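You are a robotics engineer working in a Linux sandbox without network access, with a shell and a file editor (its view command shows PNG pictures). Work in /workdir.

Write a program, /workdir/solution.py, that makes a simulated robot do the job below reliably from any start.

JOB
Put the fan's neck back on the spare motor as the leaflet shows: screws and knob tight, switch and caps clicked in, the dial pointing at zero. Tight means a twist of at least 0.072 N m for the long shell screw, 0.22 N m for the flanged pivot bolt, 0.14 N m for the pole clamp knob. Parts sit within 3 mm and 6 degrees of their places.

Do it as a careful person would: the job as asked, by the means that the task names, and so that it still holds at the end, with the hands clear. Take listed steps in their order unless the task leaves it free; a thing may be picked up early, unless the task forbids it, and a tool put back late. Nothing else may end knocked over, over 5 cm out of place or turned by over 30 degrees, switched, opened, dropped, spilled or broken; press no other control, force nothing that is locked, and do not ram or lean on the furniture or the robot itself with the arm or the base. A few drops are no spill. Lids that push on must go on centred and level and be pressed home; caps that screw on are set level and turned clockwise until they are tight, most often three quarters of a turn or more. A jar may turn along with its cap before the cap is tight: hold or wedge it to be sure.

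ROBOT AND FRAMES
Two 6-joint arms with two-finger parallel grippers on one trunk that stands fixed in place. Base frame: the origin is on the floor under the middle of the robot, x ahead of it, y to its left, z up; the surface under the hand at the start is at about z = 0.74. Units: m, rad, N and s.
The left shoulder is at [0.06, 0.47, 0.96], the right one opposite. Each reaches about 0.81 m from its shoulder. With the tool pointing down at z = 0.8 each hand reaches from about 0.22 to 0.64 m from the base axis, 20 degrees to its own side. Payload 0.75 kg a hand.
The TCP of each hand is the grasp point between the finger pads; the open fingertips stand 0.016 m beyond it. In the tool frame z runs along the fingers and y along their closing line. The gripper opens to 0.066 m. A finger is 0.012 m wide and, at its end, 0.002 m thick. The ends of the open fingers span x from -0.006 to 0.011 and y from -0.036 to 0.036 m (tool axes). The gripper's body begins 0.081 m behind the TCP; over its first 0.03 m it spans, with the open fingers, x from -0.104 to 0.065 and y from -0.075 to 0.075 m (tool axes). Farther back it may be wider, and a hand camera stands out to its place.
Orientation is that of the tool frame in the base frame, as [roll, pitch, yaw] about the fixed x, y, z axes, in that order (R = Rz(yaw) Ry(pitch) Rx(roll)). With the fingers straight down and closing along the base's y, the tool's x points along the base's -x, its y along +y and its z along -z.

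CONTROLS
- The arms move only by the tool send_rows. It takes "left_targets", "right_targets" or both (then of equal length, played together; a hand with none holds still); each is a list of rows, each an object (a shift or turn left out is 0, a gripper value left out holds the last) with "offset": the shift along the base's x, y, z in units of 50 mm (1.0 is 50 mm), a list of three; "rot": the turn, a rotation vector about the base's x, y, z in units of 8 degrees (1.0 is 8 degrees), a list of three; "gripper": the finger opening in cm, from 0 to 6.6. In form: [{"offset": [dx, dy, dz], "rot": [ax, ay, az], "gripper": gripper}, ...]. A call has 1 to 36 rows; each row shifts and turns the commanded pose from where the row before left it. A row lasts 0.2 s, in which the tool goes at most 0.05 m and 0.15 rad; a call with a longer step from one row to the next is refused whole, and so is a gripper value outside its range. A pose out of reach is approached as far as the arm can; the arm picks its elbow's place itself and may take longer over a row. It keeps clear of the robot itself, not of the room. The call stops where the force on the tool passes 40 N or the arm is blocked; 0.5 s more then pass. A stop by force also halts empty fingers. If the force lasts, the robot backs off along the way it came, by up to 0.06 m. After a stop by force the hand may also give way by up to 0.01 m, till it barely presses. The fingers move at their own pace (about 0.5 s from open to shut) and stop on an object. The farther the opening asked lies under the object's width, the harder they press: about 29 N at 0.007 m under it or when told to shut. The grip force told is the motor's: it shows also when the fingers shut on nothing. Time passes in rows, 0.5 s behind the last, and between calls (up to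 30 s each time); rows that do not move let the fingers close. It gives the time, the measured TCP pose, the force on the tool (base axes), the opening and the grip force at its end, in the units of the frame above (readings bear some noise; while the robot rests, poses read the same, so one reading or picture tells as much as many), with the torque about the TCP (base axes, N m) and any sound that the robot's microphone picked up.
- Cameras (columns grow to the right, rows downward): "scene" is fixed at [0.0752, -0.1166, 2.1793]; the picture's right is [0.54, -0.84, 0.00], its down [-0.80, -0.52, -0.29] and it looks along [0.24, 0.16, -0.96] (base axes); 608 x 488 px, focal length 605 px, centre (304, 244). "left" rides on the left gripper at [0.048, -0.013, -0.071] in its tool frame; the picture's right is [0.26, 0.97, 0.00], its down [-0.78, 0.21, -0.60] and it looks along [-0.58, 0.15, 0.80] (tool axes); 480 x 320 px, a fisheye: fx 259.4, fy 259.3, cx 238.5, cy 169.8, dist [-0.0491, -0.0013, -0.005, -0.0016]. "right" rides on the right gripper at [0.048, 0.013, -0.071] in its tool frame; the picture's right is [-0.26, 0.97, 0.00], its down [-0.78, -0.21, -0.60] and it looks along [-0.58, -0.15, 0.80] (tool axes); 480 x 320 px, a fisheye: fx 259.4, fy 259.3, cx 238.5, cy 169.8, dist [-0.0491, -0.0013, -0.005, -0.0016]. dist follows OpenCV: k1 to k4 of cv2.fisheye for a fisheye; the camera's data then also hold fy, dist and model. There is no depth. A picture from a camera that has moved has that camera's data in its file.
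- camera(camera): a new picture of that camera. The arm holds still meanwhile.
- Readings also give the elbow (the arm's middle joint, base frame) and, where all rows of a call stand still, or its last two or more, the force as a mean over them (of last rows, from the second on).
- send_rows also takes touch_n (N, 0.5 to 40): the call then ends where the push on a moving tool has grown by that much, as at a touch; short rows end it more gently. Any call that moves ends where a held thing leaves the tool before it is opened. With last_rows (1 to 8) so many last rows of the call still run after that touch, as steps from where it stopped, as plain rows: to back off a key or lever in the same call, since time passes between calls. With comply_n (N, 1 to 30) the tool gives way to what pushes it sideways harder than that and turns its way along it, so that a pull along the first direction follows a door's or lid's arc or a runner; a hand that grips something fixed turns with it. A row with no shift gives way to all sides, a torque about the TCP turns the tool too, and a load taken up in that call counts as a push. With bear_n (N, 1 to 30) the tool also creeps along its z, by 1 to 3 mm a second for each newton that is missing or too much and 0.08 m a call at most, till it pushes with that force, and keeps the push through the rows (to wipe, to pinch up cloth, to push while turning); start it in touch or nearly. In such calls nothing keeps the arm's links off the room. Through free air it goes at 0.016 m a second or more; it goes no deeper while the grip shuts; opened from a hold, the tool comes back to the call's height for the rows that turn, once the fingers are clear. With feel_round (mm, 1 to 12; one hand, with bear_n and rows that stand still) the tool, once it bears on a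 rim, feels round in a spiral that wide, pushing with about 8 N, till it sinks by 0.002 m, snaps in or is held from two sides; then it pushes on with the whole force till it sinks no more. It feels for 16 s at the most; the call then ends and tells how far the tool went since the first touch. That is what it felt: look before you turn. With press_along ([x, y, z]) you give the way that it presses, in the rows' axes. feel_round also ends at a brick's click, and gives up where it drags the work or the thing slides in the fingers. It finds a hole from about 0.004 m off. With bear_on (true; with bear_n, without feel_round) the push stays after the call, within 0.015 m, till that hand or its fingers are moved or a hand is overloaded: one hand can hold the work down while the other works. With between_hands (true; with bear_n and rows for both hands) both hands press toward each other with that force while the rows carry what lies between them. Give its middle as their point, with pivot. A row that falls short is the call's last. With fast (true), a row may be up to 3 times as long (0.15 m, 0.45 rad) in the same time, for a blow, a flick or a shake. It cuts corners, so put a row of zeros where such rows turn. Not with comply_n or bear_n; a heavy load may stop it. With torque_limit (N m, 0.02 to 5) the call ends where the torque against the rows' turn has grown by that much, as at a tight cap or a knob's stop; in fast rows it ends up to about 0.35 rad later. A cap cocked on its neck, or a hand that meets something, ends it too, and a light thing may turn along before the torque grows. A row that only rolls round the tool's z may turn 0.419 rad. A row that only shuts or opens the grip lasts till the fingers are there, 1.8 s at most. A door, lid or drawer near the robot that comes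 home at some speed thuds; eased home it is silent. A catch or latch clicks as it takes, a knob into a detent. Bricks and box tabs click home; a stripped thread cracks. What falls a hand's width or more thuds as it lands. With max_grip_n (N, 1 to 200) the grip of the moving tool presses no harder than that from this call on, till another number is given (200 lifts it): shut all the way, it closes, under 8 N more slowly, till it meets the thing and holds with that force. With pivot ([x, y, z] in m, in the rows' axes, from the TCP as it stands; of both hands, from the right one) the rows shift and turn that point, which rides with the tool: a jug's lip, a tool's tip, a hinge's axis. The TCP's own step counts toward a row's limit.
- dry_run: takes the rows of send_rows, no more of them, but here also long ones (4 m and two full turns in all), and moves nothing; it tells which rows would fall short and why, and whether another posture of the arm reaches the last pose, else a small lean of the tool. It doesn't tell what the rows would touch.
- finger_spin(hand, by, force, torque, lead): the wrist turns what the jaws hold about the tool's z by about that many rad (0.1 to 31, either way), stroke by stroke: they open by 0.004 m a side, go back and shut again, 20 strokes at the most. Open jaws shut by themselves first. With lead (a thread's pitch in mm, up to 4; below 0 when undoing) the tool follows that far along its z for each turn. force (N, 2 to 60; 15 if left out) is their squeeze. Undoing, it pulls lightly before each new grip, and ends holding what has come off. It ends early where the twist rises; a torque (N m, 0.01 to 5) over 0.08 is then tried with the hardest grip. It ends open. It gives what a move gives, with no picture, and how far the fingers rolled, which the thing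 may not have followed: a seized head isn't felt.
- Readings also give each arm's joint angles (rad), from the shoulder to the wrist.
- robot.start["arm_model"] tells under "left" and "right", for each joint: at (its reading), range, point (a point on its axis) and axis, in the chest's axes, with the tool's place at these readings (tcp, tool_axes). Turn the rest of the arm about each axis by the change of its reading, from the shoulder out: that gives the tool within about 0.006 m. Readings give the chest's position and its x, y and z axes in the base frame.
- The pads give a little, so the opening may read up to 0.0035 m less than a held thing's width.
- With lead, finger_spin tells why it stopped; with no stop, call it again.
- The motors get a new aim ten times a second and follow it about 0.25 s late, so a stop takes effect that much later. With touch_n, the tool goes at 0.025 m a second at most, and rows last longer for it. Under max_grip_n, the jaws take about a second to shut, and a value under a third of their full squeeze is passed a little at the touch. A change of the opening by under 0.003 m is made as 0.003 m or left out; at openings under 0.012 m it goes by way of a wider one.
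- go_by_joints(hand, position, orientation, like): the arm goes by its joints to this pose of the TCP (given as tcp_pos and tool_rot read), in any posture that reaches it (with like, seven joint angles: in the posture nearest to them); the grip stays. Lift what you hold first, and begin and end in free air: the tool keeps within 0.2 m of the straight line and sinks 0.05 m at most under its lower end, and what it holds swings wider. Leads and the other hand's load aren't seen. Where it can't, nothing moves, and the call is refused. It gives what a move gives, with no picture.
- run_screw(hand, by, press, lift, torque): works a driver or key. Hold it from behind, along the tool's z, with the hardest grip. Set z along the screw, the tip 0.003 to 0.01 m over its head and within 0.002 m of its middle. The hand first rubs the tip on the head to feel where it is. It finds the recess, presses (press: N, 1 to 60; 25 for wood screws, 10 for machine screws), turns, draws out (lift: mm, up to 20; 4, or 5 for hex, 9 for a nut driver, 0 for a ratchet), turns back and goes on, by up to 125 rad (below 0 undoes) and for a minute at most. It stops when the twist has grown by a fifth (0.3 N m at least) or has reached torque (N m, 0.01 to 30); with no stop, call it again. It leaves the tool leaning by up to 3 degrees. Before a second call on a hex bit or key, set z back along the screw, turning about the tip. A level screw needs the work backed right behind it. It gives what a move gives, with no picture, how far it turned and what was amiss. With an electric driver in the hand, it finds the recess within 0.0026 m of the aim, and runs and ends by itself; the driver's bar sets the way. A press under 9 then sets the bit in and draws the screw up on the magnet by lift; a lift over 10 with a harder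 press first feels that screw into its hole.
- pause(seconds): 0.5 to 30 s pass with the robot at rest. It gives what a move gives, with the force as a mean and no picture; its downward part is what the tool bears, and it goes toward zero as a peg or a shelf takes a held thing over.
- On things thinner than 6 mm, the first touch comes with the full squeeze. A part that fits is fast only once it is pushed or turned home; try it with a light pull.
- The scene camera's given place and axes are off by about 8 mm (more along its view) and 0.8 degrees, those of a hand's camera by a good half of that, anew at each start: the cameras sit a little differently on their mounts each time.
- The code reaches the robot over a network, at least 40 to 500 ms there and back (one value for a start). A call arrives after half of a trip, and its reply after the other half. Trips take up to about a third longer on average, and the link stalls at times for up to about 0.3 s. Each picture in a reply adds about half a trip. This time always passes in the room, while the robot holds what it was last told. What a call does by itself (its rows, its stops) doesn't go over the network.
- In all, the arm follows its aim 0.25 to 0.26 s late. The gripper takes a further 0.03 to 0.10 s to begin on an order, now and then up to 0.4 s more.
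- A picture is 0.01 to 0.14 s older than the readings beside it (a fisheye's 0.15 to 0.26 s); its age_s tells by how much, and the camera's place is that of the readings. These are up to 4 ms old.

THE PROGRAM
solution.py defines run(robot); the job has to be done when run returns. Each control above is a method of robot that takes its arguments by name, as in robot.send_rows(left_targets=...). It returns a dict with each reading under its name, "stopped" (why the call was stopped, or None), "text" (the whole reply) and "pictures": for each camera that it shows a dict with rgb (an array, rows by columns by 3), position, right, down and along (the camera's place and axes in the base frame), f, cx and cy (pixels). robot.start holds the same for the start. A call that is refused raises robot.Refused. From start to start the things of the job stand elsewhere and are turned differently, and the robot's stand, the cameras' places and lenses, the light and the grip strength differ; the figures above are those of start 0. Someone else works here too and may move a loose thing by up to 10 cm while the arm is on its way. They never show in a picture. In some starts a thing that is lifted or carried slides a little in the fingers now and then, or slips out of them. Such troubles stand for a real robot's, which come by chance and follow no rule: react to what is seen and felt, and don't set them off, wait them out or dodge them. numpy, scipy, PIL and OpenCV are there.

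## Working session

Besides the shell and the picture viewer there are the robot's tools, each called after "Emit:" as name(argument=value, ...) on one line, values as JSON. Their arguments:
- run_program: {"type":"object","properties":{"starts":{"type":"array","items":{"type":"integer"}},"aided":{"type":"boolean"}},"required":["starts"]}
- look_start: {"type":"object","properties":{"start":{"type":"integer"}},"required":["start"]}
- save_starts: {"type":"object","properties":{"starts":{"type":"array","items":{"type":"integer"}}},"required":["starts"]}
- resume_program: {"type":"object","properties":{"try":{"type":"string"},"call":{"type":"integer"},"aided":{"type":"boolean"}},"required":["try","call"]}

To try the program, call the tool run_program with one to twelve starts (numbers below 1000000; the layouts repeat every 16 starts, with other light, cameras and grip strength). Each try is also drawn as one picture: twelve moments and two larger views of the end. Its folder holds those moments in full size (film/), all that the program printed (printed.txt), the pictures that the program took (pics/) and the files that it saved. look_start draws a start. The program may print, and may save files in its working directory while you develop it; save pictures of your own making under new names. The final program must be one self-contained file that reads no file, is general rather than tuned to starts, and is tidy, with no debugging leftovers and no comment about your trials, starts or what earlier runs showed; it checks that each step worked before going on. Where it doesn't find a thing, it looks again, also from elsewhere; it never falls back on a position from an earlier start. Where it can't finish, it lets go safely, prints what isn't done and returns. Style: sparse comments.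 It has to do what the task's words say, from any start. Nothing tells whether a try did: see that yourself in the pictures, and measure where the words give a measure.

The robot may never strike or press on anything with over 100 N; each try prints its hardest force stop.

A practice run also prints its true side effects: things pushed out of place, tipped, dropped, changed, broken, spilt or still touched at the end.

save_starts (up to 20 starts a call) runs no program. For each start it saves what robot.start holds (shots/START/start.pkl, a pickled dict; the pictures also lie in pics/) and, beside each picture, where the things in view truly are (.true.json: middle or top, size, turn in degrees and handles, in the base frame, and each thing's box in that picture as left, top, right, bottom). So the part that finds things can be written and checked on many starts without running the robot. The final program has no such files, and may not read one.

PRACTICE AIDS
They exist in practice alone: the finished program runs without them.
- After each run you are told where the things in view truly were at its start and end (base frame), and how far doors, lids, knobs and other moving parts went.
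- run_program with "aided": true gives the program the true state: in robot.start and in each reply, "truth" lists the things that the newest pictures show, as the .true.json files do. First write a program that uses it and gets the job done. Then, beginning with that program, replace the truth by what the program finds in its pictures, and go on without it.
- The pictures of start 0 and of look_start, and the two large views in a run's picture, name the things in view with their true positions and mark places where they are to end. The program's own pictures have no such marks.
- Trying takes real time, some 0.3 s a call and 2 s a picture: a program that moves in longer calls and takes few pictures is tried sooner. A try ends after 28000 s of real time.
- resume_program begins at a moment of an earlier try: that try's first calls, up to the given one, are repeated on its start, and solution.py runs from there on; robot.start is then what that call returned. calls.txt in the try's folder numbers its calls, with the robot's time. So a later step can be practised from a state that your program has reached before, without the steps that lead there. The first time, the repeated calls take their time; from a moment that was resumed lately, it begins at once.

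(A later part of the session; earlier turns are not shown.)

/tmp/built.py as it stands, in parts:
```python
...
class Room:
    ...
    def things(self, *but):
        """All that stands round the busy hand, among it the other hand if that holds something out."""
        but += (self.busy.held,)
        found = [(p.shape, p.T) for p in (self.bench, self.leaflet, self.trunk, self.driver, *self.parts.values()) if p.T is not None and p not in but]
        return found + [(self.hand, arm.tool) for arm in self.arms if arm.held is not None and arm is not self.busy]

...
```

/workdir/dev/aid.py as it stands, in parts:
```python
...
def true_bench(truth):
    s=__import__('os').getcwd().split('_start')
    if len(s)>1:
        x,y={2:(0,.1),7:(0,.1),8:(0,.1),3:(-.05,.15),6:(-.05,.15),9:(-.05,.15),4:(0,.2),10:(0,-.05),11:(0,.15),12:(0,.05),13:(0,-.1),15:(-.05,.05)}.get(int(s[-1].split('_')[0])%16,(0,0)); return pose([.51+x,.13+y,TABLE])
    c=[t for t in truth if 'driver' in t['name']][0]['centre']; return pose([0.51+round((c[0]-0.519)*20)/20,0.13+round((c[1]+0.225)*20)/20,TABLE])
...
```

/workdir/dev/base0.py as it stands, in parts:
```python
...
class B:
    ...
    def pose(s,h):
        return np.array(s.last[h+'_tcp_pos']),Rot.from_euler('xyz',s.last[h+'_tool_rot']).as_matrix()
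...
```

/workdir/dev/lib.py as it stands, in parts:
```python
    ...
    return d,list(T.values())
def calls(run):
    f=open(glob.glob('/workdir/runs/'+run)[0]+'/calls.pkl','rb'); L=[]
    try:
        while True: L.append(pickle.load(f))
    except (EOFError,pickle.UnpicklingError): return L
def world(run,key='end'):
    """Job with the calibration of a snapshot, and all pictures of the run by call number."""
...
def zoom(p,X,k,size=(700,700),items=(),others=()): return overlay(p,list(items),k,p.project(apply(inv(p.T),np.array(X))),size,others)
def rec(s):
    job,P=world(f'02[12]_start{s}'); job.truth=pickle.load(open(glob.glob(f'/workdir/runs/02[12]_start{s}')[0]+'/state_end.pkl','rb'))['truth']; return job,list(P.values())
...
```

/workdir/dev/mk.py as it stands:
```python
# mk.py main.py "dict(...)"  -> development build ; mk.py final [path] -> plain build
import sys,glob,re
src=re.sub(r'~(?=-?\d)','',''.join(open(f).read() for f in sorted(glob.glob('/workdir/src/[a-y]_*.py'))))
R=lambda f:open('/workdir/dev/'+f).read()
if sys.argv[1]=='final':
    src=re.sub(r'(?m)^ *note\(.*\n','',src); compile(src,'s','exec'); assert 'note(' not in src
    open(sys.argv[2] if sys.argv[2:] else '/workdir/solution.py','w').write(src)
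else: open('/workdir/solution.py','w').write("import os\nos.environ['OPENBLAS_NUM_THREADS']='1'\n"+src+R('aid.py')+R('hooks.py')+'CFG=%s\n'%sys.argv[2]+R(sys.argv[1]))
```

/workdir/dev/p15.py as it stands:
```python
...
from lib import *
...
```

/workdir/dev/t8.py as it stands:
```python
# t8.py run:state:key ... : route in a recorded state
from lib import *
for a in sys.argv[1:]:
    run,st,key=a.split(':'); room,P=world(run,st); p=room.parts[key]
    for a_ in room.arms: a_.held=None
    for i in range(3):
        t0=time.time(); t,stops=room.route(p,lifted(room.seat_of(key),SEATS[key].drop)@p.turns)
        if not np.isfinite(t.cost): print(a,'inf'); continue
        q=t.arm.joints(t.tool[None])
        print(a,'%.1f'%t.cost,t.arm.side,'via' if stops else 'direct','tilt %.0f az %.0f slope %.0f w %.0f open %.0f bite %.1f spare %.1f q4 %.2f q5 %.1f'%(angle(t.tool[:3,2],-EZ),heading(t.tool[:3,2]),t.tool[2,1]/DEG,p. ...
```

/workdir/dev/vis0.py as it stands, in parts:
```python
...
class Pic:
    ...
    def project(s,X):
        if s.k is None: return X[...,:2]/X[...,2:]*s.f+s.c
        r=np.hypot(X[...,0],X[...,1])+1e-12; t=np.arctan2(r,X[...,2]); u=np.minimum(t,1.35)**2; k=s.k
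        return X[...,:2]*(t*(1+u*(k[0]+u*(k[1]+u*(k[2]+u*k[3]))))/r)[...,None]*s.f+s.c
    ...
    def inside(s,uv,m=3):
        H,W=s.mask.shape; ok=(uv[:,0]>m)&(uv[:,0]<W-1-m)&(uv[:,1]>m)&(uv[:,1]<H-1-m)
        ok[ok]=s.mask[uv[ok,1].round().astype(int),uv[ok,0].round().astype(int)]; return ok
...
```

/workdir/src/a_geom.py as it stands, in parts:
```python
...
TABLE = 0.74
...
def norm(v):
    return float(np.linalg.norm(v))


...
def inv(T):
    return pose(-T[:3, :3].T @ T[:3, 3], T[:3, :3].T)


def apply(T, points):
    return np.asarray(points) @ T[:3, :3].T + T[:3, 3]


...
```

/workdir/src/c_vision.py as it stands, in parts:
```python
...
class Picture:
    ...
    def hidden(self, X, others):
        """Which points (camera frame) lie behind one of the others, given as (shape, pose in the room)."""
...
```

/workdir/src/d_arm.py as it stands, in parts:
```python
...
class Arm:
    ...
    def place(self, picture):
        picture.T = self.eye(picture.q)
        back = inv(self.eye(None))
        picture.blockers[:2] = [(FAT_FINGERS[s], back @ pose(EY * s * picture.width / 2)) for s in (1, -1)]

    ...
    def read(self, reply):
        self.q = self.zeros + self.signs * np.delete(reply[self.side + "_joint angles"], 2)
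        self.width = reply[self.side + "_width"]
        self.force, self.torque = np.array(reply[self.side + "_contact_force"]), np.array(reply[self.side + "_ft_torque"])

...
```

```bash
cd /workdir/dev; export OMP_NUM_THREADS=1 OPENBLAS_NUM_THREADS=1; grep -l "def volume\|job.locate\|\.locate(" *.py; cat > x1.py <<'E'
from lib import *
job,P=rec(37)
t=[t for t in job.truth if 'bolt' in t['name']][0]; print(t['centre'],t['yaw'])
X=apply(job.bench.T@inv(true_bench(job.truth)),np.array(t['centre']))
for p in P: p.arm.place(p)
good=[p for p in P if p.inside(p.project(apply(inv(p.T),X)),20) and not p.hidden(apply(inv(p.T),X[None]+[0,0,0.008]),job.things(*job.parts.values()))[0]]
good.sort(key=lambda p:norm(p.T[:3,3]-X)); print([round(norm(p.T[:3,3]-X),2) for p in good])
ims=[zoom(p,X,3,(330,330)) for p in good[:8]]
cv2.imwrite('/workdir/v/a.png',np.vstack([np.hstack(ims[i:i+4]) for i in range(0,len(ims)//4*4,4)]))
E
python x1.py
```

```text
p15.py
p9.py
[0.376, 0.124, 0.757] -104.0
[0.25, 0.37, 0.39, 0.41, 0.44, 0.55, 0.61]
```

View /workdir/v/a.png

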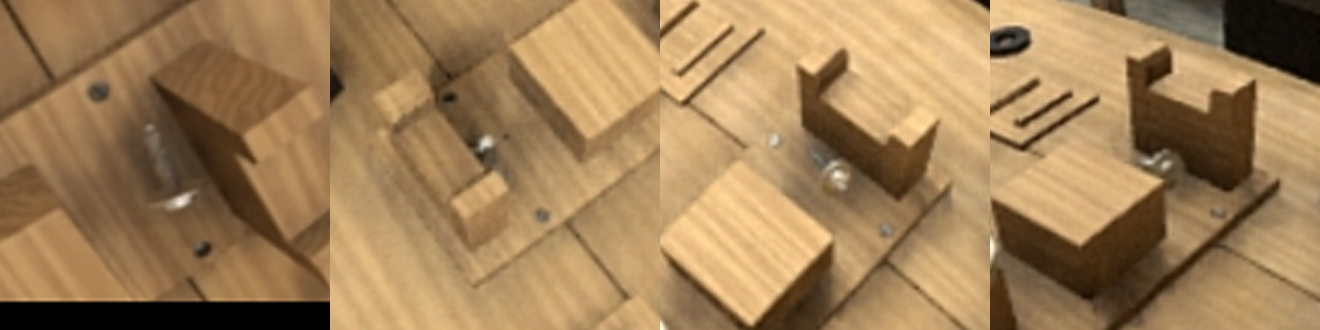

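```bash
cd /workdir/dev; cat p15.py | head -40; cat aid.py; cat replay.py
```

```text
import lib,resource,cProfile,pstats
from lib import *
mem('import')
job,P=rec(int(sys.argv[1])); mem('rec'); P=P[:22]; B=job.bench.T[:2,3]
job.leaflet.T=job.bench.T@shift(140,340); job.find_leaflet(P); mem('leaf')
job.find_screws(P); mem('screws')
pr=cProfile.Profile(); pr.enable(); job.locate(P,B+(-.29,-.62),B+(.23,.55)); pr.disable(); mem('locate')
pstats.Stats(pr).sort_stats('cumtime').print_stats(16)


NAMES={'toothed tilt ring':'ring','red fibre washer':'washer','grey pivot cap':'cap','black capacitor':'capacitor','orange terminal block':'terminal','black pole sleeve':'sleeve','rotary speed switch':'switch','pointer dial':'dial','lower neck shell':'lower','upper neck shell':'upper','rubber cord bush':'bush','flanged pivot bolt':'bolt','pole clamp knob':'knob'}
def true_bench(truth):
    s=__import__('os').getcwd().split('_start')
    if len(s)>1:
        x,y={2:(0,.1),7:(0,.1),8:(0,.1),3:(-.05,.15),6:(-.05,.15),9:(-.05,.15),4:(0,.2),10:(0,-.05),11:(0,.15),12:(0,.05),13:(0,-.1),15:(-.05,.05)}.get(int(s[-1].split('_')[0])%16,(0,0)); return pose([.51+x,.13+y,TABLE])
    c=[t for t in truth if 'driver' in t['name']][0]['centre']; return pose([0.51+round((c[0]-0.519)*20)/20,0.13+round((c[1]+0.225)*20)/20,TABLE])
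def true_pose(t,part,yaw=None):
    k=NAMES.get(t['name'],'screw'); R=turn(EZ,t['yaw'] if yaw is None else yaw)@turn(EY,t['tilt'])
    if k in('lower','upper'): R=R@turn(EZ,90)
    if k=='dial': R=R@turn(EZ,180)
    if k=='sleeve': R=turn(EZ,t['yaw']+90)@turn(EY,90)
    return pose(t['centre'])@R@pose(-part.shape.middle)
def fill(room,truth,B=None):
    B0=true_bench(truth); room.bench.T=B=B0 if B is None else B
    for t in truth:
        if t['name'] in NAMES: p=room.parts[NAMES[t['name']]]; p.T=B@inv(B0)@true_pose(t,p)
    room.parts['screw1'].T=B@shift(45,-172,4); room.parts['screw2'].T=B@shift(45,-200,4)
# replay.py RUN_startS : reruns the run's own program on its recorded replies; dumps the state at each check_grasp/seated/route to /workdir/cases/RUN.pkl
import sys,os,pickle,copy,numpy as np
run=sys.argv[1]; d='/workdir/runs/'+run; os.makedirs('/tmp/rp/'+run,exist_ok=True); os.makedirs('/workdir/cases',exist_ok=True); os.chdir('/tmp/rp/'+run)
f=open(d+'/calls.pkl','rb')
class R:
    class Refused(Exception): pass
    def __init__(s): s.start=pickle.load(f)[3]; s.nx=pickle.load(f); s.warned=0
    def __getattr__(s,name):
        def call(**k):
            if s.nx is None: raise SystemExit('end')
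            n,nm,kk,r=s.nx
            if nm!=name or nm=='go_by_joints' and np.abs(np.array(kk['position'])-k['position']).max()>.003:
                s.warned+=1; print('differs',n,name,nm)
                if s.warned>8: raise SystemExit('diverged')
                raise s.Refused('x')
            try: s.nx=pickle.load(f)
            except Exception: s.nx=None
            return r
        return call
G={'__name__':'sol'}; exec(compile(open(d+'/solution.py').read(),'sol','exec'),G); C=[]
G['crop']=lambda *a,**k:None; G['CFG']['limit']=1e9
def state(J):
    S=G['SPY']; return copy.deepcopy(dict(n=S.n,truth=S.truth,bench=J.bench.T,driver=J.driver.T,leaflet=J.leaflet.T,parts={k:(p.T,p.sure,p.fitted) for k,p in J.parts.items()},arms=[{k:getattr(a,k) for k in('errors','doubt','grasp','q','width','aim','way','lag')} for a in J.arms],held=[[k for k,p in dict(J.parts,driver=J.driver).items() if p is a.held] for a in J.arms]))
def wrap(name):
    old=getattr(G['Job'],name)
    def new(J,*a,**k):
        c=state(J); c['what']=name; c['side']=getattr(a[0],'side',None); c['args']=[x for x in a if isinstance(x,(np.ndarray,str))]; c['name']=getattr(a[0],'name',None); C.append(c)
        r=old(J,*a,**k); c['after']=getattr(a[0],'grasp',None); c['result']=r if isinstance(r,(bool,np.bool_)) else None; return r
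    setattr(G['Job'],name,new)
for n in('check_grasp','seated','route','refine'): wrap(n)
G['run'](R()); pickle.dump(C,open('/workdir/cases/'+run+'.pkl','wb')); os.remove('calls.pkl'); print(run,len(C),G['SPY'].n)
```

```bash
cd /workdir/dev; export OMP_NUM_THREADS=1 OPENBLAS_NUM_THREADS=1; (timeout 500 python smoke.py 0 2>&1 | tail -5 | cut -c1-200) ; python mk.py m_job.py "dict(limit=6500, calls=800, steps=['ring','lower','switch'], by={s:dict(steps=[]) for s in (149,165,181,197)})"
```

```text
    for n,name,k,r in calls(run):
                      ~~~~~^^^^^
  File "/workdir/dev/lib.py", line 29, in calls
    f=open(glob.glob('/workdir/runs/'+run)[0]+'/calls.pkl','rb'); L=[]
FileNotFoundError: [Errno 2] No such file or directory: '/workdir/runs/034_start78/calls.pkl'
```

```bash
cd /workdir/dev; export OMP_NUM_THREADS=1 OPENBLAS_NUM_THREADS=1; cat smoke.py | head -30; grep -n "world(" smoke2.py t3.py t8.py u3.py g*.py
```

```text
import lib,traceback
from lib import *
job,P=world('034_start78','screw2'); d=[r for n,name,k,r in calls('034_start78') if name=='camera'][-1]['pictures']['left']; N=[0]
class R(Stub):
    def camera(s,camera): return {'pictures':{camera:d}}
    def send_rows(s,**k):
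        for side in('left','right'):
            for r in k.get(side+'_targets',[]):
                if 'gripper' in r: job.arms[side=='right'].width=max(r['gripper']/100,W[0])
    def go_by_joints(s,**k): pass
W=[.008]
def mv(a,aim,reply,mend=True): a.aim=aim; a.q=aim-(a.aim_for(aim,a.way)-aim); a.force=np.zeros(3); N[0]+=1
Arm.moved=mv; job.robot=R(job.robot.start)
for a in job.arms: a.robot=job.robot; a.q=job.parked(a); a.aim=a.q; a.held=None
class F: score=.5; count=100
job.refine=lambda *a,**k:F; job.check_grasp=lambda *a:None; job.sight_bench=lambda p:None
job.seated=lambda *a:True
for w,f in ((.008,lambda:job.mount('screw2')),(.008,lambda:job.twirl('screw2')),(.027,lambda:job.drive('screw2')),(.027,job.stow_driver),(.02,lambda:job.mount('washer')),(.02,lambda:job.drive('bolt')),(.02,job.clear_hands),(.03,lambda:job.twirl('knob'))):
    W[0]=w; n=N[0]
    try: print(f(),N[0]-n)
    except Trouble as e: print('Trouble',e,N[0]-n)
smoke2.py:3:job,P=world('034_start78','screw2'); d=[r for n,name,k,r in calls('034_start78') if name=='camera'][-1]['pictures']['left']; N=[0]
t8.py:4:    run,st,key=a.split(':'); room,P=world(run,st); p=room.parts[key]
```

```bash
cd /workdir/dev; export OMP_NUM_THREADS=1 OPENBLAS_NUM_THREADS=1; python - <<'E'
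s=open('lib.py').read()
s=s.replace("""def calls(run):
""","""def calls(run):
    if not os.path.exists(glob.glob('/workdir/runs/'+run)[0]+'/calls.pkl'): return []
""")
open('lib.py','w').write(s)
for f in('smoke.py','smoke2.py'):
    s=open(f).read().replace("calls('034_start78')","calls('034_start69')"); open(f,'w').write(s)
E
timeout 500 python smoke.py 2>&1 | tail -12 | cut -c1-200; timeout 500 python smoke2.py 2>&1 | tail -12 | cut -c1-200
```

```text
True 141
True 70
Trouble the right shell screw doesn't get tight 276
True 25
False 21
Trouble the pivot bolt doesn't get tight 509
None 27
Trouble the clamp knob doesn't get tight 365
route (np.float64(2.3784939186603142),) False
settled sink sink sink sink gripped sink sink sink sink sink sink sink settled picture sink sink sink sink sink sink sink sink sink sink sink sink sink inserted snapshot settled stroke stroke stroke s
snapshot settled stroke stroke stroke stroke stroke stroke stroke stroke stroke stroke settled stroke screw2 True
route (np.float64(0.0024625040578443247),) True
settled sink sink sink sink gripped settled sink sink sink sink washer False
route (np.float64(0.15155235955878685),) False
settled sink sink sink sink gripped settled picture sink sink sink sink sink inserted washer True
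route (np.float64(0.670907769039078),) False
settled sink sink sink sink gripped settled picture sink sink sink sink sink sink inserted press press press press press press press press inserted settled sink sink sink bush False
route (np.float64(0.001274202071712485),) False
settled sink sink sink sink gripped settled picture sink sink sink sink sink sink inserted press press press press press press press press inserted settled sink sink sink sink bush False
```

```bash
cd /workdir/dev; python mk.py m_job.py "dict(limit=6500, calls=800, steps=['ring','lower','switch'], by={s:dict(steps=[]) for s in (149,165,181,197)})"
```

```text
(no output)
```

Emit:
run_program(starts=[144,145,147,151,152,156,149,165,181,197], aided=true)

```text
start 144: the program ran to its end; ended at 696 s after 451 calls; force stops 0; side effects: none; picture: runs/039_start144/film.png
truly, at the start (base frame, m): toothed tilt ring middle [0.457, -0.153, 0.744], turned -11.0 degrees; lower neck shell middle [0.422, 0.265, 0.757], turned -178.0 degrees; black capacitor middle [0.443, -0.033, 0.755], turned 148.0 degrees; black pole sleeve middle [0.282, 0.139, 0.756], turned 0.0 degrees; upper neck shell middle [0.369, 0.482, 0.758], turned 23.0 degrees; red fibre washer middle [0.305, -0.096, 0.742], turned -71.0 degrees; rotary speed switch middle [0.507, 0.049, 0.754], turned -71.0 degrees; long shell screw middle [0.555, -0.042, 0.766], turned -90.0 degrees; long shell screw middle [0.555, -0.07, 0.766], turned -90.0 degrees; flanged pivot bolt middle [0.441, 0.069, 0.747], turned 49.0 degrees; grey pivot cap middle [0.361, -0.179, 0.747], turned -90.0 degrees; pointer dial middle [0.364, -0.094, 0.751], turned -29.0 degrees; rubber cord bush middle [0.26, -0.222, 0.749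], turned -77.0 degrees; yellow cross screwdriver middle [0.519, -0.225, 0.848], turned 83.0 degrees; new propeller middle [0.368, -0.616, 0.757], turned -40.0 degrees
truly, at the end (base frame, m): toothed tilt ring middle [0.509, 0.13, 0.802], turned 93.0 degrees; lower neck shell middle [0.429, 0.131, 0.803], turned -90.0 degrees; black capacitor middle [0.443, -0.033, 0.755], turned 148.0 degrees; orange terminal block middle [0.651, -0.177, 0.752], turned 129.0 degrees; black pole sleeve middle [0.282, 0.139, 0.756], turned 0.0 degrees; upper neck shell middle [0.369, 0.482, 0.758], turned 23.0 degrees; red fibre washer middle [0.305, -0.096, 0.742], turned -71.0 degrees; rotary speed switch middle [0.438, 0.131, 0.827], turned 90.0 degrees; long shell screw middle [0.555, -0.042, 0.766], turned -90.0 degrees; long shell screw middle [0.555, -0.07, 0.766], turned -90.0 degrees; flanged pivot bolt middle [0.322, 0.302, 0.747], turned 124.0 degrees; grey pivot cap middle [0.361, -0.179, 0.747], turned -90.0 degrees; pointer dial middle [0.364, -0.094, 0.751], turned -29.0 degrees; rubber cord bush middle [0.26, -0.222, 0.749], turned -77.0 degrees; pole clamp knob middle [0.555, -0.134, 0.769], turned -90.0 degrees; new propeller middle [0.368, -0.616, 0.757], turned -40.0 degrees

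start 145: the program ran to its end; ended at 320 s after 202 calls; force stops 0; side effects: none; picture: runs/039_start145/film.png
truly, at the start (base frame, m): toothed tilt ring middle [0.448, -0.105, 0.744], turned -165.0 degrees; lower neck shell middle [0.401, 0.296, 0.757], turned -85.0 degrees; black capacitor middle [0.558, 0.041, 0.755], turned 132.0 degrees; orange terminal block middle [0.471, 0.212, 0.752], turned 23.0 degrees; black pole sleeve middle [0.307, 0.102, 0.756], turned -17.0 degrees; upper neck shell middle [0.347, 0.461, 0.758], turned 145.0 degrees; red fibre washer middle [0.292, -0.098, 0.742], turned -89.0 degrees; rotary speed switch middle [0.479, -0.04, 0.771], turned -48.0 degrees; flanged pivot bolt middle [0.35, -0.188, 0.747], turned -29.0 degrees; grey pivot cap middle [0.451, -0.181, 0.747], turned 91.0 degrees; pointer dial middle [0.366, -0.121, 0.751], turned -176.0 degrees; rubber cord bush middle [0.457, 0.024, 0.749], turned -122.0 degrees; pole clamp knob middle [0.592, -0.212, 0.753], turned -6.0 degrees; yellow cross screwdriver middle [0.519, -0.225, 0.848], turned 83.0 degrees
truly, at the end (base frame, m): toothed tilt ring middle [0.51, 0.13, 0.802], turned -75.0 degrees; lower neck shell middle [0.429, 0.131, 0.803], turned -91.0 degrees; black capacitor middle [0.558, 0.041, 0.755], turned 132.0 degrees; orange terminal block middle [0.471, 0.212, 0.752], turned 23.0 degrees; black pole sleeve middle [0.307, 0.102, 0.756], turned -17.0 degrees; upper neck shell middle [0.347, 0.461, 0.758], turned 145.0 degrees; red fibre washer middle [0.292, -0.098, 0.742], turned -89.0 degrees; rotary speed switch middle [0.438, 0.131, 0.827], turned -91.0 degrees; flanged pivot bolt middle [0.35, -0.188, 0.747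], turned -29.0 degrees; grey pivot cap middle [0.451, -0.181, 0.747], turned 91.0 degrees; pointer dial middle [0.366, -0.121, 0.751], turned -176.0 degrees; rubber cord bush middle [0.457, 0.024, 0.749], turned -122.0 degrees; pole clamp knob middle [0.592, -0.212, 0.753], turned -6.0 degrees; new propeller middle [0.368, -0.616, 0.757], turned -40.0 degrees; yellow cross screwdriver middle [0.519, -0.225, 0.848], turned 83.0 degrees; black guard pin middle [0.391, -0.81, 0.876], turned -90.0 degrees

start 147: the program ran to its end; ended at 360 s after 230 calls; force stops 0; side effects: none; picture: runs/039_start147/film.png
truly, at the start (base frame, m): toothed tilt ring middle [0.46, -0.199, 0.744], turned -86.0 degrees; lower neck shell middle [0.344, 0.428, 0.757], turned 116.0 degrees; black capacitor middle [0.279, 0.221, 0.755], turned -24.0 degrees; orange terminal block middle [0.409, 0.213, 0.752], turned -40.0 degrees; black pole sleeve middle [0.391, 0.043, 0.756], turned -176.0 degrees; upper neck shell middle [0.313, 0.626, 0.758], turned 71.0 degrees; red fibre washer middle [0.23, 0.034, 0.742], turned -117.0 degrees; rotary speed switch middle [0.426, 0.125, 0.754], turned 141.0 degrees; flanged pivot bolt middle [0.525, -0.015, 0.747], turned -140.0 degrees; grey pivot cap middle [0.384, -0.057, 0.747], turned -66.0 degrees; pointer dial middle [0.46, 0.033, 0.751], turned -77.0 degrees; rubber cord bush middle [0.297, 0.071, 0.749], turned 103.0 degrees; pole clamp knob middle [0.587, 0.036, 0.753], turned -15.0 degrees; yellow cross screwdriver middle [0.469, -0.075, 0.848], turned 83.0 degrees
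truly, at the end (base frame, m): toothed tilt ring middle [0.46, 0.28, 0.802], turned 4.0 degrees; lower neck shell middle [0.379, 0.282, 0.803], turned -91.0 degrees; black capacitor middle [0.279, 0.221, 0.755], turned -24.0 degrees; orange terminal block middle [0.409, 0.213, 0.752], turned -40.0 degrees; black pole sleeve middle [0.391, 0.043, 0.756], turned -176.0 degrees; upper neck shell middle [0.313, 0.626, 0.758], turned 71.0 degrees; red fibre washer middle [0.23, 0.034, 0.742], turned -117.0 degrees; rotary speed switch middle [0.388, 0.282, 0.827], turned -90.0 degrees; long shell screw middle [0.505, 0.108, 0.766], turned -90.0 degrees; long shell screw middle [0.505, 0.08, 0.766], turned -90.0 degrees; flanged pivot bolt middle [0.525, -0.015, 0.747], turned -140.0 degrees; grey pivot cap middle [0.384, -0.057, 0.747], turned -66.0 degrees; pointer dial middle [0.46, 0.033, 0.751], turned -77.0 degrees; rubber cord bush middle [0.297, 0.071, 0.749], turned 103.0 degrees; pole clamp knob middle [0.587, 0.036, 0.753], turned -15.0 degrees; black guard pin middle [0.341, -0.66, 0.876], turned -90.0 degrees

start 151: the program ran to its end; ended at 338 s after 195 calls; force stops 0; side effects: none; picture: runs/039_start151/film.png
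truly, at the start (base frame, m): toothed tilt ring middle [0.298, 0.03, 0.744], turned -64.0 degrees; lower neck shell middle [0.412, 0.389, 0.757], turned 90.0 degrees; black capacitor middle [0.454, -0.03, 0.755], turned -50.0 degrees; orange terminal block middle [0.441, 0.087, 0.752], turned 76.0 degrees; black pole sleeve middle [0.396, 0.021, 0.756], turned 86.0 degrees; upper neck shell middle [0.439, 0.626, 0.758], turned -145.0 degrees; red fibre washer middle [0.271, -0.096, 0.742], turned -62.0 degrees; rotary speed switch middle [0.518, 0.112, 0.754], turned 90.0 degrees; long shell screw middle [0.555, 0.058, 0.766], turned -90.0 degrees; long shell screw middle [0.555, 0.03, 0.766], turned -90.0 degrees; flanged pivot bolt middle [0.408, 0.101, 0.755], turned -7.0 degrees; grey pivot cap middle [0.361, -0.043, 0.747], turned -80.0 degrees; pointer dial middle [0.458, -0.167, 0.751], turned 1.0 degrees; rubber cord bush middle [0.289, 0.131, 0.749], turned -165.0 degrees; pole clamp knob middle [0.644, -0.033, 0.753], turned 115.0 degrees; yellow cross screwdriver middle [0.519, -0.125, 0.848], turned 83.0 degrees
truly, at the end (base frame, m): toothed tilt ring middle [0.51, 0.23, 0.802], turned -2.0 degrees; lower neck shell middle [0.43, 0.229, 0.803], turned -89.0 degrees; black capacitor middle [0.454, -0.03, 0.755], turned -50.0 degrees; orange terminal block middle [0.441, 0.087, 0.752], turned 76.0 degrees; black pole sleeve middle [0.396, 0.021, 0.756], turned 86.0 degrees; upper neck shell middle [0.439, 0.626, 0.758], turned -145.0 degrees; red fibre washer middle [0.271, -0.096, 0.742], turned -62.0 degrees; rotary speed switch middle [0.439, 0.229, 0.827], turned -90.0 degrees; long shell screw middle [0.555, 0.058, 0.766], turned -90.0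 degrees; long shell screw middle [0.555, 0.03, 0.766], turned -90.0 degrees; flanged pivot bolt middle [0.408, 0.101, 0.755], turned -7.0 degrees; grey pivot cap middle [0.361, -0.043, 0.747], turned -80.0 degrees; pointer dial middle [0.458, -0.167, 0.751], turned 1.0 degrees; rubber cord bush middle [0.289, 0.131, 0.749], turned -165.0 degrees; pole clamp knob middle [0.644, -0.033, 0.753], turned 115.0 degrees; new propeller middle [0.368, -0.516, 0.757], turned -40.0 degrees

start 152: the program ran to its end; ended at 353 s after 235 calls; force stops 0; side effects: none; picture: runs/039_start152/film.png
truly, at the start (base frame, m): toothed tilt ring middle [0.298, -0.193, 0.744], turned -39.0 degrees; lower neck shell middle [0.359, 0.344, 0.757], turned 55.0 degrees; black capacitor middle [0.509, 0.315, 0.755], turned -6.0 degrees; orange terminal block middle [0.44, -0.035, 0.752], turned 152.0 degrees; black pole sleeve middle [0.622, 0.04, 0.756], turned 44.0 degrees; upper neck shell middle [0.349, 0.564, 0.758], turned 127.0 degrees; red fibre washer middle [0.266, -0.04, 0.742], turned -85.0 degrees; rotary speed switch middle [0.474, 0.119, 0.754], turned 52.0 degrees; flanged pivot bolt middle [0.317, -0.027, 0.747], turned 148.0 degrees; grey pivot cap middle [0.38, 0.023, 0.747], turned -152.0 degrees; pointer dial middle [0.531, -0.202, 0.751], turned -5.0 degrees; rubber cord bush middle [0.308, 0.013, 0.749], turned -105.0 degrees; pole clamp knob middle [0.497, -0.057, 0.753], turned 174.0 degrees; yellow cross screwdriver middle [0.519, -0.125, 0.848], turned 83.0 degrees; new propeller middle [0.368, -0.516, 0.757], turned -40.0 degrees
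truly, at the end (base frame, m): toothed tilt ring middle [0.51, 0.229, 0.802], turned 4.0 degrees; lower neck shell middle [0.43, 0.229, 0.803], turned -90.0 degrees; black capacitor middle [0.509, 0.315, 0.755], turned -6.0 degrees; orange terminal block middle [0.44, -0.035, 0.752], turned 152.0 degrees; black pole sleeve middle [0.622, 0.04, 0.756], turned 44.0 degrees; upper neck shell middle [0.349, 0.564, 0.758], turned 127.0 degrees; red fibre washer middle [0.266, -0.04, 0.742], turned -85.0 degrees; rotary speed switch middle [0.439, 0.229, 0.827], turned -91.0 degrees; long shell screw middle [0.555, 0.03, 0.766], turned -90.0 degrees; flanged pivot bolt middle [0.317, -0.027, 0.747], turned 148.0 degrees; grey pivot cap middle [0.38, 0.023, 0.747], turned -152.0 degrees; pointer dial middle [0.531, -0.202, 0.751], turned -5.0 degrees; rubber cord bush middle [0.308, 0.013, 0.749], turned -105.0 degrees; pole clamp knob middle [0.497, -0.057, 0.753], turned 174.0 degrees; new propeller middle [0.368, -0.516, 0.757], turned -40.0 degrees; cracked propeller middle [0.458, -0.829, 0.874], turned -70.0 degrees

start 156: the program ran to its end; ended at 383 s after 214 calls; force stops 0; side effects: none; picture: runs/039_start156/film.png
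truly, at the start (base frame, m): toothed tilt ring middle [0.296, -0.024, 0.744], turned 44.0 degrees; lower neck shell middle [0.416, 0.333, 0.757], turned -118.0 degrees; black capacitor middle [0.49, -0.031, 0.755], turned -98.0 degrees; orange terminal block middle [0.303, 0.2, 0.752], turned 54.0 degrees; black pole sleeve middle [0.628, 0.032, 0.756], turned -171.0 degrees; upper neck shell middle [0.361, 0.579, 0.758], turned -83.0 degrees; red fibre washer middle [0.38, -0.013, 0.742], turned -93.0 degrees; rotary speed switch middle [0.498, 0.118, 0.754], turned 153.0 degrees; long shell screw middle [0.555, 0.008, 0.766], turned -90.0 degrees; flanged pivot bolt middle [0.321, 0.035, 0.749], turned -100.0 degrees; grey pivot cap middle [0.442, -0.158, 0.747], turned -41.0 degrees; pointer dial middle [0.404, -0.072, 0.751], turned -119.0 degrees; rubber cord bush middle [0.403, -0.266, 0.749], turned -106.0 degrees; pole clamp knob middle [0.638, -0.11, 0.753], turned -64.0 degrees; yellow cross screwdriver middle [0.519, -0.175, 0.848], turned 83.0 degrees
truly, at the end (base frame, m): toothed tilt ring middle [0.51, 0.18, 0.802], turned 104.0 degrees; lower neck shell middle [0.429, 0.179, 0.803], turned -89.0 degrees; black capacitor middle [0.49, -0.031, 0.755], turned -98.0 degrees; orange terminal block middle [0.303, 0.2, 0.752], turned 54.0 degrees; black pole sleeve middle [0.628, 0.032, 0.756], turned -171.0 degrees; upper neck shell middle [0.361, 0.579, 0.758], turned -83.0 degrees; red fibre washer middle [0.38, -0.013, 0.742], turned -93.0 degrees; rotary speed switch middle [0.438, 0.179, 0.827], turned -90.0 degrees; long shell screw middle [0.555, -0.02, 0.766], turned -90.0 degrees; flanged pivot bolt middle [0.321, 0.035, 0.749], turned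 -100.0 degrees; grey pivot cap middle [0.442, -0.158, 0.747], turned -41.0 degrees; pointer dial middle [0.404, -0.072, 0.751], turned -119.0 degrees; rubber cord bush middle [0.403, -0.266, 0.749], turned -106.0 degrees; pole clamp knob middle [0.638, -0.11, 0.753], turned -64.0 degrees; new propeller middle [0.368, -0.566, 0.757], turned -40.0 degrees; black guard pin middle [0.391, -0.76, 0.876], turned -90.0 degrees

start 149: the program ran to its end; ended at 322 s after 119 calls; force stops 0; side effects: none; picture: runs/039_start149/film.png
truly, at the start (base frame, m): toothed tilt ring middle [0.304, -0.081, 0.744], turned 172.0 degrees; lower neck shell middle [0.396, 0.304, 0.757], turned -92.0 degrees; black capacitor middle [0.427, -0.306, 0.755], turned 100.0 degrees; orange terminal block middle [0.515, 0.048, 0.752], turned 177.0 degrees; black pole sleeve middle [0.31, 0.212, 0.756], turned 105.0 degrees; upper neck shell middle [0.43, 0.453, 0.758], turned 58.0 degrees; red fibre washer middle [0.322, -0.14, 0.747], turned -113.0 degrees; rotary speed switch middle [0.474, -0.047, 0.754], turned 62.0 degrees; long shell screw middle [0.555, -0.042, 0.766], turned -90.0 degrees; flanged pivot bolt middle [0.376, 0.124, 0.757], turned -104.0 degrees; grey pivot cap middle [0.399, -0.101, 0.747], turned -168.0 degrees; pointer dial middle [0.435, -0.234, 0.751], turned -80.0 degrees; rubber cord bush middle [0.483, -0.139, 0.749], turned -112.0 degrees; pole clamp knob middle [0.632, -0.196, 0.753], turned 147.0 degrees; yellow cross screwdriver middle [0.519, -0.225, 0.848], turned 83.0 degrees; new propeller middle [0.368, -0.616, 0.757], turned -40.0 degrees
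truly, at the end (base frame, m): toothed tilt ring middle [0.304, -0.081, 0.744], turned 172.0 degrees; lower neck shell middle [0.396, 0.304, 0.757], turned -92.0 degrees; black capacitor middle [0.427, -0.306, 0.755], turned 100.0 degrees; orange terminal block middle [0.515, 0.048, 0.752], turned 177.0 degrees; black pole sleeve middle [0.31, 0.212, 0.756], turned 105.0 degrees; upper neck shell middle [0.43, 0.453, 0.758], turned 58.0 degrees; red fibre washer middle [0.322, -0.14, 0.747], turned -113.0 degrees; rotary speed switch middle [0.474, -0.047, 0.754], turned 62.0 degrees; long shell screw middle [0.555, -0.042, 0.766], turned -90.0 degrees; long shell screw middle [0.555, -0.07, 0.766], turned -90.0 degrees; flanged pivot bolt middle [0.376, 0.124, 0.757], turned -104.0 degrees; grey pivot cap middle [0.399, -0.101, 0.747], turned -168.0 degrees; pointer dial middle [0.435, -0.234, 0.751], turned -80.0 degrees; rubber cord bush middle [0.483, -0.139, 0.749], turned -112.0 degrees; pole clamp knob middle [0.632, -0.196, 0.753], turned 147.0 degrees; new propeller middle [0.368, -0.616, 0.757], turned -40.0 degrees

start 165: the program ran to its end; ended at 300 s after 128 calls; force stops 0; side effects: none; picture: runs/039_start165/film.png
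truly, at the start (base frame, m): toothed tilt ring middle [0.304, -0.081, 0.744], turned 172.0 degrees; lower neck shell middle [0.396, 0.304, 0.757], turned -92.0 degrees; black capacitor middle [0.427, -0.305, 0.755], turned 100.0 degrees; orange terminal block middle [0.515, 0.048, 0.752], turned 177.0 degrees; black pole sleeve middle [0.31, 0.212, 0.756], turned 105.0 degrees; upper neck shell middle [0.43, 0.453, 0.758], turned 58.0 degrees; red fibre washer middle [0.322, -0.14, 0.747], turned -113.0 degrees; rotary speed switch middle [0.474, -0.046, 0.754], turned 62.0 degrees; flanged pivot bolt middle [0.376, 0.124, 0.757], turned -104.0 degrees; grey pivot cap middle [0.399, -0.1, 0.747], turned -168.0 degrees; pointer dial middle [0.435, -0.234, 0.751], turned -80.0 degrees; rubber cord bush middle [0.483, -0.139, 0.749], turned -112.0 degrees; pole clamp knob middle [0.632, -0.196, 0.753], turned 147.0 degrees; yellow cross screwdriver middle [0.519, -0.225, 0.848], turned 83.0 degrees
truly, at the end (base frame, m): toothed tilt ring middle [0.304, -0.081, 0.744], turned 172.0 degrees; lower neck shell middle [0.396, 0.304, 0.757], turned -92.0 degrees; black capacitor middle [0.427, -0.305, 0.755], turned 100.0 degrees; orange terminal block middle [0.515, 0.048, 0.752], turned 177.0 degrees; black pole sleeve middle [0.31, 0.212, 0.756], turned 105.0 degrees; upper neck shell middle [0.481, 0.521, 0.758], turned 45.0 degrees; red fibre washer middle [0.322, -0.14, 0.747], turned -113.0 degrees; rotary speed switch middle [0.474, -0.046, 0.754], turned 62.0 degrees; long shell screw middle [0.555, -0.042, 0.766], turned -90.0 degrees; long shell screw middle [0.555, -0.07, 0.766], turned -90.0 degrees; flanged pivot bolt middle [0.376, 0.124, 0.757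], turned -104.0 degrees; grey pivot cap middle [0.399, -0.1, 0.747], turned -168.0 degrees; pointer dial middle [0.435, -0.234, 0.751], turned -80.0 degrees; rubber cord bush middle [0.483, -0.139, 0.749], turned -112.0 degrees; pole clamp knob middle [0.632, -0.196, 0.753], turned 147.0 degrees; new propeller middle [0.368, -0.616, 0.757], turned -40.0 degrees

start 181: the program ran to its end; ended at 301 s after 119 calls; force stops 0; side effects: none; picture: runs/039_start181/film.png
truly, at the start (base frame, m): toothed tilt ring middle [0.304, -0.081, 0.744], turned 172.0 degrees; lower neck shell middle [0.396, 0.304, 0.757], turned -92.0 degrees; black capacitor middle [0.427, -0.306, 0.755], turned 100.0 degrees; orange terminal block middle [0.515, 0.048, 0.752], turned 177.0 degrees; black pole sleeve middle [0.31, 0.212, 0.756], turned 105.0 degrees; upper neck shell middle [0.43, 0.453, 0.758], turned 58.0 degrees; red fibre washer middle [0.322, -0.14, 0.747], turned -113.0 degrees; rotary speed switch middle [0.474, -0.047, 0.754], turned 62.0 degrees; long shell screw middle [0.555, -0.042, 0.766], turned -90.0 degrees; long shell screw middle [0.555, -0.07, 0.766], turned -90.0 degrees; flanged pivot bolt middle [0.376, 0.124, 0.757], turned -104.0 degrees; grey pivot cap middle [0.399, -0.101, 0.747], turned -168.0 degrees; pointer dial middle [0.435, -0.234, 0.751], turned -80.0 degrees; rubber cord bush middle [0.483, -0.139, 0.749], turned -112.0 degrees; pole clamp knob middle [0.632, -0.196, 0.753], turned 147.0 degrees; yellow cross screwdriver middle [0.519, -0.225, 0.848], turned 83.0 degrees
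truly, at the end (base frame, m): toothed tilt ring middle [0.304, -0.081, 0.744], turned 172.0 degrees; lower neck shell middle [0.396, 0.304, 0.757], turned -92.0 degrees; black capacitor middle [0.427, -0.306, 0.755], turned 100.0 degrees; black pole sleeve middle [0.31, 0.212, 0.756], turned 105.0 degrees; upper neck shell middle [0.43, 0.453, 0.758], turned 58.0 degrees; red fibre washer middle [0.322, -0.14, 0.747], turned -113.0 degrees; flanged pivot bolt middle [0.376, 0.124, 0.757], turned -104.0 degrees; pole clamp knob middle [0.632, -0.196, 0.753], turned 147.0 degrees; new propeller middle [0.368, -0.616, 0.757], turned -40.0 degrees; yellow cross screwdriver middle [0.519, -0.225, 0.848], turned 83.0 degrees; black guard pin middle [0.391, -0.81, 0.876], turned -90.0 degrees

start 197: the program ran to its end; ended at 221 s after 87 calls; force stops 0; side effects: none; picture: runs/039_start197/film.png
truly, at the start (base frame, m): toothed tilt ring middle [0.304, -0.081, 0.744], turned 172.0 degrees; lower neck shell middle [0.396, 0.304, 0.757], turned -92.0 degrees; black capacitor middle [0.427, -0.306, 0.755], turned 100.0 degrees; orange terminal block middle [0.515, 0.048, 0.752], turned 177.0 degrees; black pole sleeve middle [0.31, 0.212, 0.756], turned 105.0 degrees; upper neck shell middle [0.43, 0.453, 0.758], turned 58.0 degrees; red fibre washer middle [0.322, -0.14, 0.747], turned -113.0 degrees; rotary speed switch middle [0.474, -0.047, 0.754], turned 62.0 degrees; flanged pivot bolt middle [0.376, 0.124, 0.757], turned -104.0 degrees; grey pivot cap middle [0.399, -0.101, 0.747], turned -168.0 degrees; pointer dial middle [0.435, -0.234, 0.751], turned -80.0 degrees; rubber cord bush middle [0.483, -0.139, 0.749], turned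 -112.0 degrees; pole clamp knob middle [0.632, -0.196, 0.753], turned 147.0 degrees; yellow cross screwdriver middle [0.519, -0.225, 0.848], turned 83.0 degrees
truly, at the end (base frame, m): toothed tilt ring middle [0.304, -0.081, 0.744], turned 172.0 degrees; lower neck shell middle [0.396, 0.304, 0.757], turned -92.0 degrees; black capacitor middle [0.427, -0.306, 0.755], turned 100.0 degrees; orange terminal block middle [0.515, 0.048, 0.752], turned 177.0 degrees; black pole sleeve middle [0.31, 0.212, 0.756], turned 105.0 degrees; upper neck shell middle [0.43, 0.453, 0.758], turned 58.0 degrees; red fibre washer middle [0.322, -0.14, 0.747], turned -113.0 degrees; rotary speed switch middle [0.474, -0.047, 0.754], turned 62.0 degrees; long shell screw middle [0.555, -0.042, 0.766], turned -90.0 degrees; long shell screw middle [0.555, -0.07, 0.766], turned -90.0 degrees; flanged pivot bolt middle [0.376, 0.124, 0.757], turned -104.0 degrees; grey pivot cap middle [0.399, -0.101, 0.747], turned -168.0 degrees; pointer dial middle [0.435, -0.234, 0.751], turned -80.0 degrees; rubber cord bush middle [0.483, -0.139, 0.749], turned -112.0 degrees; pole clamp knob middle [0.632, -0.196, 0.753], turned 147.0 degrees; new propeller middle [0.368, -0.616, 0.757], turned -40.0 degrees
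```

```bash
cd /workdir; W=165 dev/L 039_start144 "STEP switch" "STEP end" | head -90; grep "seen bolt" runs/039_start{149,165,181,197}/log.txt
```

```text
196 314s STEP switch real 425 cpu 45
196 314s route switch 1.68 left via tilt 12 slope 10 w 28 open 37
200 322s refine switch n 202 score 0.36 moved 0.2,-0.1,-0.2 0.4,-0.0,0.5 est-true 1.0,0.4,-0.0 tilt 91/90 yaw -91/-71.0
212 334s gripped -0.7,0.1,-0.5 rot -0.1,0.4,0.2 F -7.0,5.4,8.6 w 28.6 z 27.0
214 336s grasp switch n 239 score 0.52 moved -0.7,0.3,-0.8 -3.8,8.1,-0.6 est-true 0.9,1.1,-0.2 tilt 90/90 yaw -161/-155.0
226 350s refine switch n 251 score 0.43 moved -0.1,-1.0,-0.0 0.0,0.0,-0.9 est-true 0.0,-0.1,-0.3 tilt 90/90 yaw -83/-135.0
226 350s route switch 0.00 right via tilt 0 slope 0 w 28 open 34
231 362s refine switch n 260 score 0.38 moved -0.3,1.4,0.4 -0.2,-0.2,-1.1 est-true -0.3,1.4,0.1 tilt 90/90 yaw 137/-135.0
245 375s gripped 0.2,-1.3,-0.5 rot -0.5,0.2,-0.1 F 0.4,1.1,4.5 w 26.9 z 26.6
247 377s grasp switch n 273 score 0.54 moved 0.4,-0.2,-0.3 0.5,0.0,1.5 est-true 0.5,0.0,-0.7 tilt 90/90 yaw -111/-115.0
261 391s refine switch n 269 score 0.35 moved 0.1,0.2,0.0 0.0,-0.0,-0.1 est-true 0.0,0.6,-0.2 tilt 90/90 yaw -93/-180.0
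261 391s route switch 1.48 right direct tilt 38 slope -0 w 28 open 34
265 405s refine switch n 235 score 0.35 moved 0.2,1.0,0.2 -0.2,0.2,-2.5 est-true 0.2,1.6,-0.1 tilt 90/90 yaw 32/-180.0
265 405s refine switch n 169 score 0.52 moved 16.4,-0.9,-16.8 -1.6,-89.5,1.9 est-true 16.6,0.8,-16.8 tilt 179/90 yaw -180/-180.0 REVERSED
265 405s route switch 0.22 right via tilt 2 slope 1 w 28 open 35
269 417s refine switch n 180 score 0.38 moved 0.3,-0.2,0.0 0.5,-0.3,0.4 est-true 17.0,0.5,-16.8 tilt 179/90 yaw -179/-180.0
275 423s gripped 1.2,-0.2,-0.8 rot 0.1,-0.3,-0.1 F 5.4,4.3,4.3 w 26.9 z 22.1
277 425s grasp switch n 190 score 0.49 moved -0.5,0.0,-1.4 0.3,1.0,0.3 est-true 16.5,0.7,-17.8 tilt 177/90 yaw -179/22.0
287 442s refine switch n 233 score 0.20 moved -2.9,-4.1,0.0 0.0,-0.0,6.4 est-true 4.0,-26.6,-0.2 tilt 90/90 yaw -136/97.0
287 442s TROUBLE the switch doesn't lie as it was set down
299 461s route switch 1.42 right direct tilt 38 slope -1 w 28 open 34
302 469s refine switch n 234 score 0.47 moved -1.5,-0.5,-0.2 0.3,0.4,2.3 est-true -0.9,-0.9,-1.0 tilt 90/90 yaw 180/97.0
302 469s refine switch n 168 score 0.61 moved 4.6,-16.4,-17.2 -88.8,-13.1,-2.3 est-true 3.7,-17.3,-18.2 tilt 179/90 yaw 97/97.0 REVERSED
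302 469s route switch 2.21 right via tilt 45 slope 1 w 28 open 34
305 481s refine switch n 219 score 0.62 moved -1.3,0.8,1.3 -0.2,0.9,-0.2 est-true 2.4,-16.5,-16.9 tilt 180/90 yaw 97/97.0
313 488s gripped 2.2,2.3,0.1 rot 0.7,-0.5,-0.2 F -1.9,-2.8,3.1 w 26.9 z 21.4
315 490s grasp switch n 229 score 0.42 moved -0.1,-0.6,0.3 -0.5,0.7,-0.6 est-true 1.9,-16.3,-16.4 tilt 179/89 yaw 96/-51.0
326 508s refine switch n 211 score 0.39 moved -0.6,0.7,-0.0 -0.0,-0.0,-0.3 est-true -0.6,18.3,-17.3 tilt 90/0 yaw 113/-90.0
326 508s route switch 1.38 right direct tilt 38 slope -0 w 28 open 34
330 520s refine switch n 233 score 0.46 moved 1.8,-1.0,-0.5 0.8,-0.6,0.7 est-true 1.2,17.2,-17.7 tilt 89/0 yaw -127/-90.0
330 520s refine switch n 166 score 0.65 moved 0.4,-16.6,-17.4 -89.7,-0.5,-1.4 est-true 1.7,0.6,-35.1 tilt 179/0 yaw 90/-90.0 REVERSED
330 520s route switch 0.29 right via tilt 7 slope 0 w 28 open 35
333 528s refine switch n 171 score 0.38 moved -1.0,0.1,0.2 -0.3,0.9,0.0 est-true 0.7,0.8,-34.9 tilt 179/0 yaw 90/-90.0
339 535s gripped 1.6,0.1,0.5 rot 0.2,-0.3,0.0 F -1.7,-0.2,6.1 w 26.9 z 21.2
341 537s grasp switch n 177 score 0.55 moved -1.1,0.2,0.8 0.4,1.0,-0.2 est-true 0.4,-0.1,-34.2 tilt 179/1 yaw 90/-90.0
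352 551s refine switch n 195 score 0.07 moved -2.1,0.7,-0.0 -0.0,-0.0,-0.9 est-true -12.2,-34.5,-0.3 tilt 90/90 yaw 155/29.0
352 551s TROUBLE the switch doesn't lie as it was set down
366 578s route switch 0.03 right via tilt 0 slope -0 w 28 open 34
371 593s refine switch n 237 score 0.52 moved 0.1,-0.3,0.4 0.6,-0.4,1.0 est-true 1.0,0.1,0.4 tilt 90/90 yaw -151/29.0
378 600s gripped -0.1,0.1,-1.3 rot 0.0,-0.0,-0.3 F 1.1,1.2,4.7 w 26.9 z 26.0
380 601s grasp switch n 242 score 0.56 moved 0.3,-0.3,-0.6 0.1,0.3,-0.2 est-true 0.4,0.3,-0.6 tilt 90/90 yaw -151/29.0
392 616s refine switch n 246 score 0.44 moved 0.7,0.6,0.0 -0.0,0.0,0.7 est-true 1.0,-0.1,-0.2 tilt 90/90 yaw 136/-45.0
392 616s route switch 2.11 left via tilt 45 slope -0 w 28 open 34
397 632s refine switch n 123 score 0.64 moved 0.1,-0.5,0.5 0.3,-0.3,-0.7 est-true 1.1,-0.6,0.3 tilt 90/90 yaw 135/-45.0
405 640s gripped 1.1,-0.9,-0.2 rot 0.1,-0.6,0.0 F -3.1,4.4,5.2 w 26.9 z 25.4
407 642s grasp switch n 233 score 0.52 moved -0.2,-0.2,-0.0 -0.3,1.2,-0.3 est-true 0.2,0.7,0.2 tilt 90/90 yaw 134/-46.0
419 659s refine switch n 245 score 0.41 moved 0.2,-0.2,0.0 -0.0,0.0,-0.5 est-true 0.2,0.4,-0.2 tilt 0/0 yaw -45/135.0
419 659s route switch 0.03 left direct tilt 0 slope -0 w 28 open 34
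422 665s refine switch n 239 score 0.39 moved -0.5,0.1,-0.0 -0.1,0.1,0.7 est-true -0.2,0.5,-0.2 tilt 0/0 yaw -45/135.0
430 673s gripped 0.0,0.9,-1.1 rot 0.5,0.3,-0.1 F 1.2,-0.3,2.6 w 26.9 z 29.8
432 675s grasp switch n 257 score 0.47 moved -0.3,0.2,-0.4 -1.1,-0.7,-0.3 est-true -0.2,0.5,-0.5 tilt 1/1 yaw -45/135.0
435 679s grasp switch n 255 score 0.49 moved -0.0,0.1,-0.0 -0.4,-0.3,0.0 est-true -0.0,0.1,0.1 tilt 1/1 yaw -90/90.0
435 679s refine lower shell n 1722 score 0.53 moved -0.1,-0.5,0.2 -0.2,-0.2,0.2 est-true 0.4,0.2,0.1 tilt 0/0 yaw -0/-90.0
443 686s inserted -0.1,0.3,1.2 rot 0.1,0.1,-0.1 F -8.4,7.7,8.3 w 26.9 z 87.5
445 688s TEXT heard: snap
446 688s inserted -0.1,0.8,0.2 rot 0.3,0.1,-0.1 F -3.3,3.7,6.3 w 26.9 z 86.5
449 692s RESULT switch est-true 0.2,0.3,-0.1 tilt 0/0 yaw -90/90.0
451 696s STEP end real 656 cpu 81
runs/039_start149/log.txt:117 313s seen bolt False est-true 0.0,0.1,-1.0 tilt 71/71 yaw -105/-104.0
runs/039_start165/log.txt:126 292s seen bolt False MISSING
runs/039_start181/log.txt:117 294s seen bolt False MISSING
runs/039_start197/log.txt:85 210s seen bolt False est-true 0.9,0.6,-0.3 tilt 71/71 yaw -90/-104.0
```

```bash
cd /workdir/dev; export OMP_NUM_THREADS=1 OPENBLAS_NUM_THREADS=1; grep -n "def switch_shape" -A12 ../src/b_shapes.py; cat > x2.py <<'E'
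from lib import *
job,P=world('039_start144')
ims=[]
for n in (200,231,265,302,330,371,397,422):
    p=P[n]; t=[t for t in p.truth if 'switch' in t['name']][0]; p.arm.place(p)
    X=apply(job.bench.T@inv(pose([.51,.13,TABLE])),np.array(t['centre']))
    ims.append(zoom(p,X,4,(330,330)))
cv2.imwrite('/workdir/v/a.png',np.vstack([np.hstack(ims[i:i+4]) for i in range(0,len(ims)//4*4,4)]))
E
python x2.py
```

```text
126:def switch_shape():
127-    side, height = 27.5, 27.7
128-    return Shape([box(side, side, (0, height)), tube(2.9, height, 61.5)])
129-
130-
131-def dial_shape():
132-    deck = 12.6
133-    stripe = outline([(x, y, 23) for x, y in ((4.5, -1.4), (16, -1.4), (16, 1.4), (4.5, 1.4))])
134-    return Shape([tube(17.0, 0, deck), box(32.7, 6.4, (deck, 22.9))], [stripe])
135-
136-
137-def bush_shape():
138-    neck, hole = 6.3, 3.2
```

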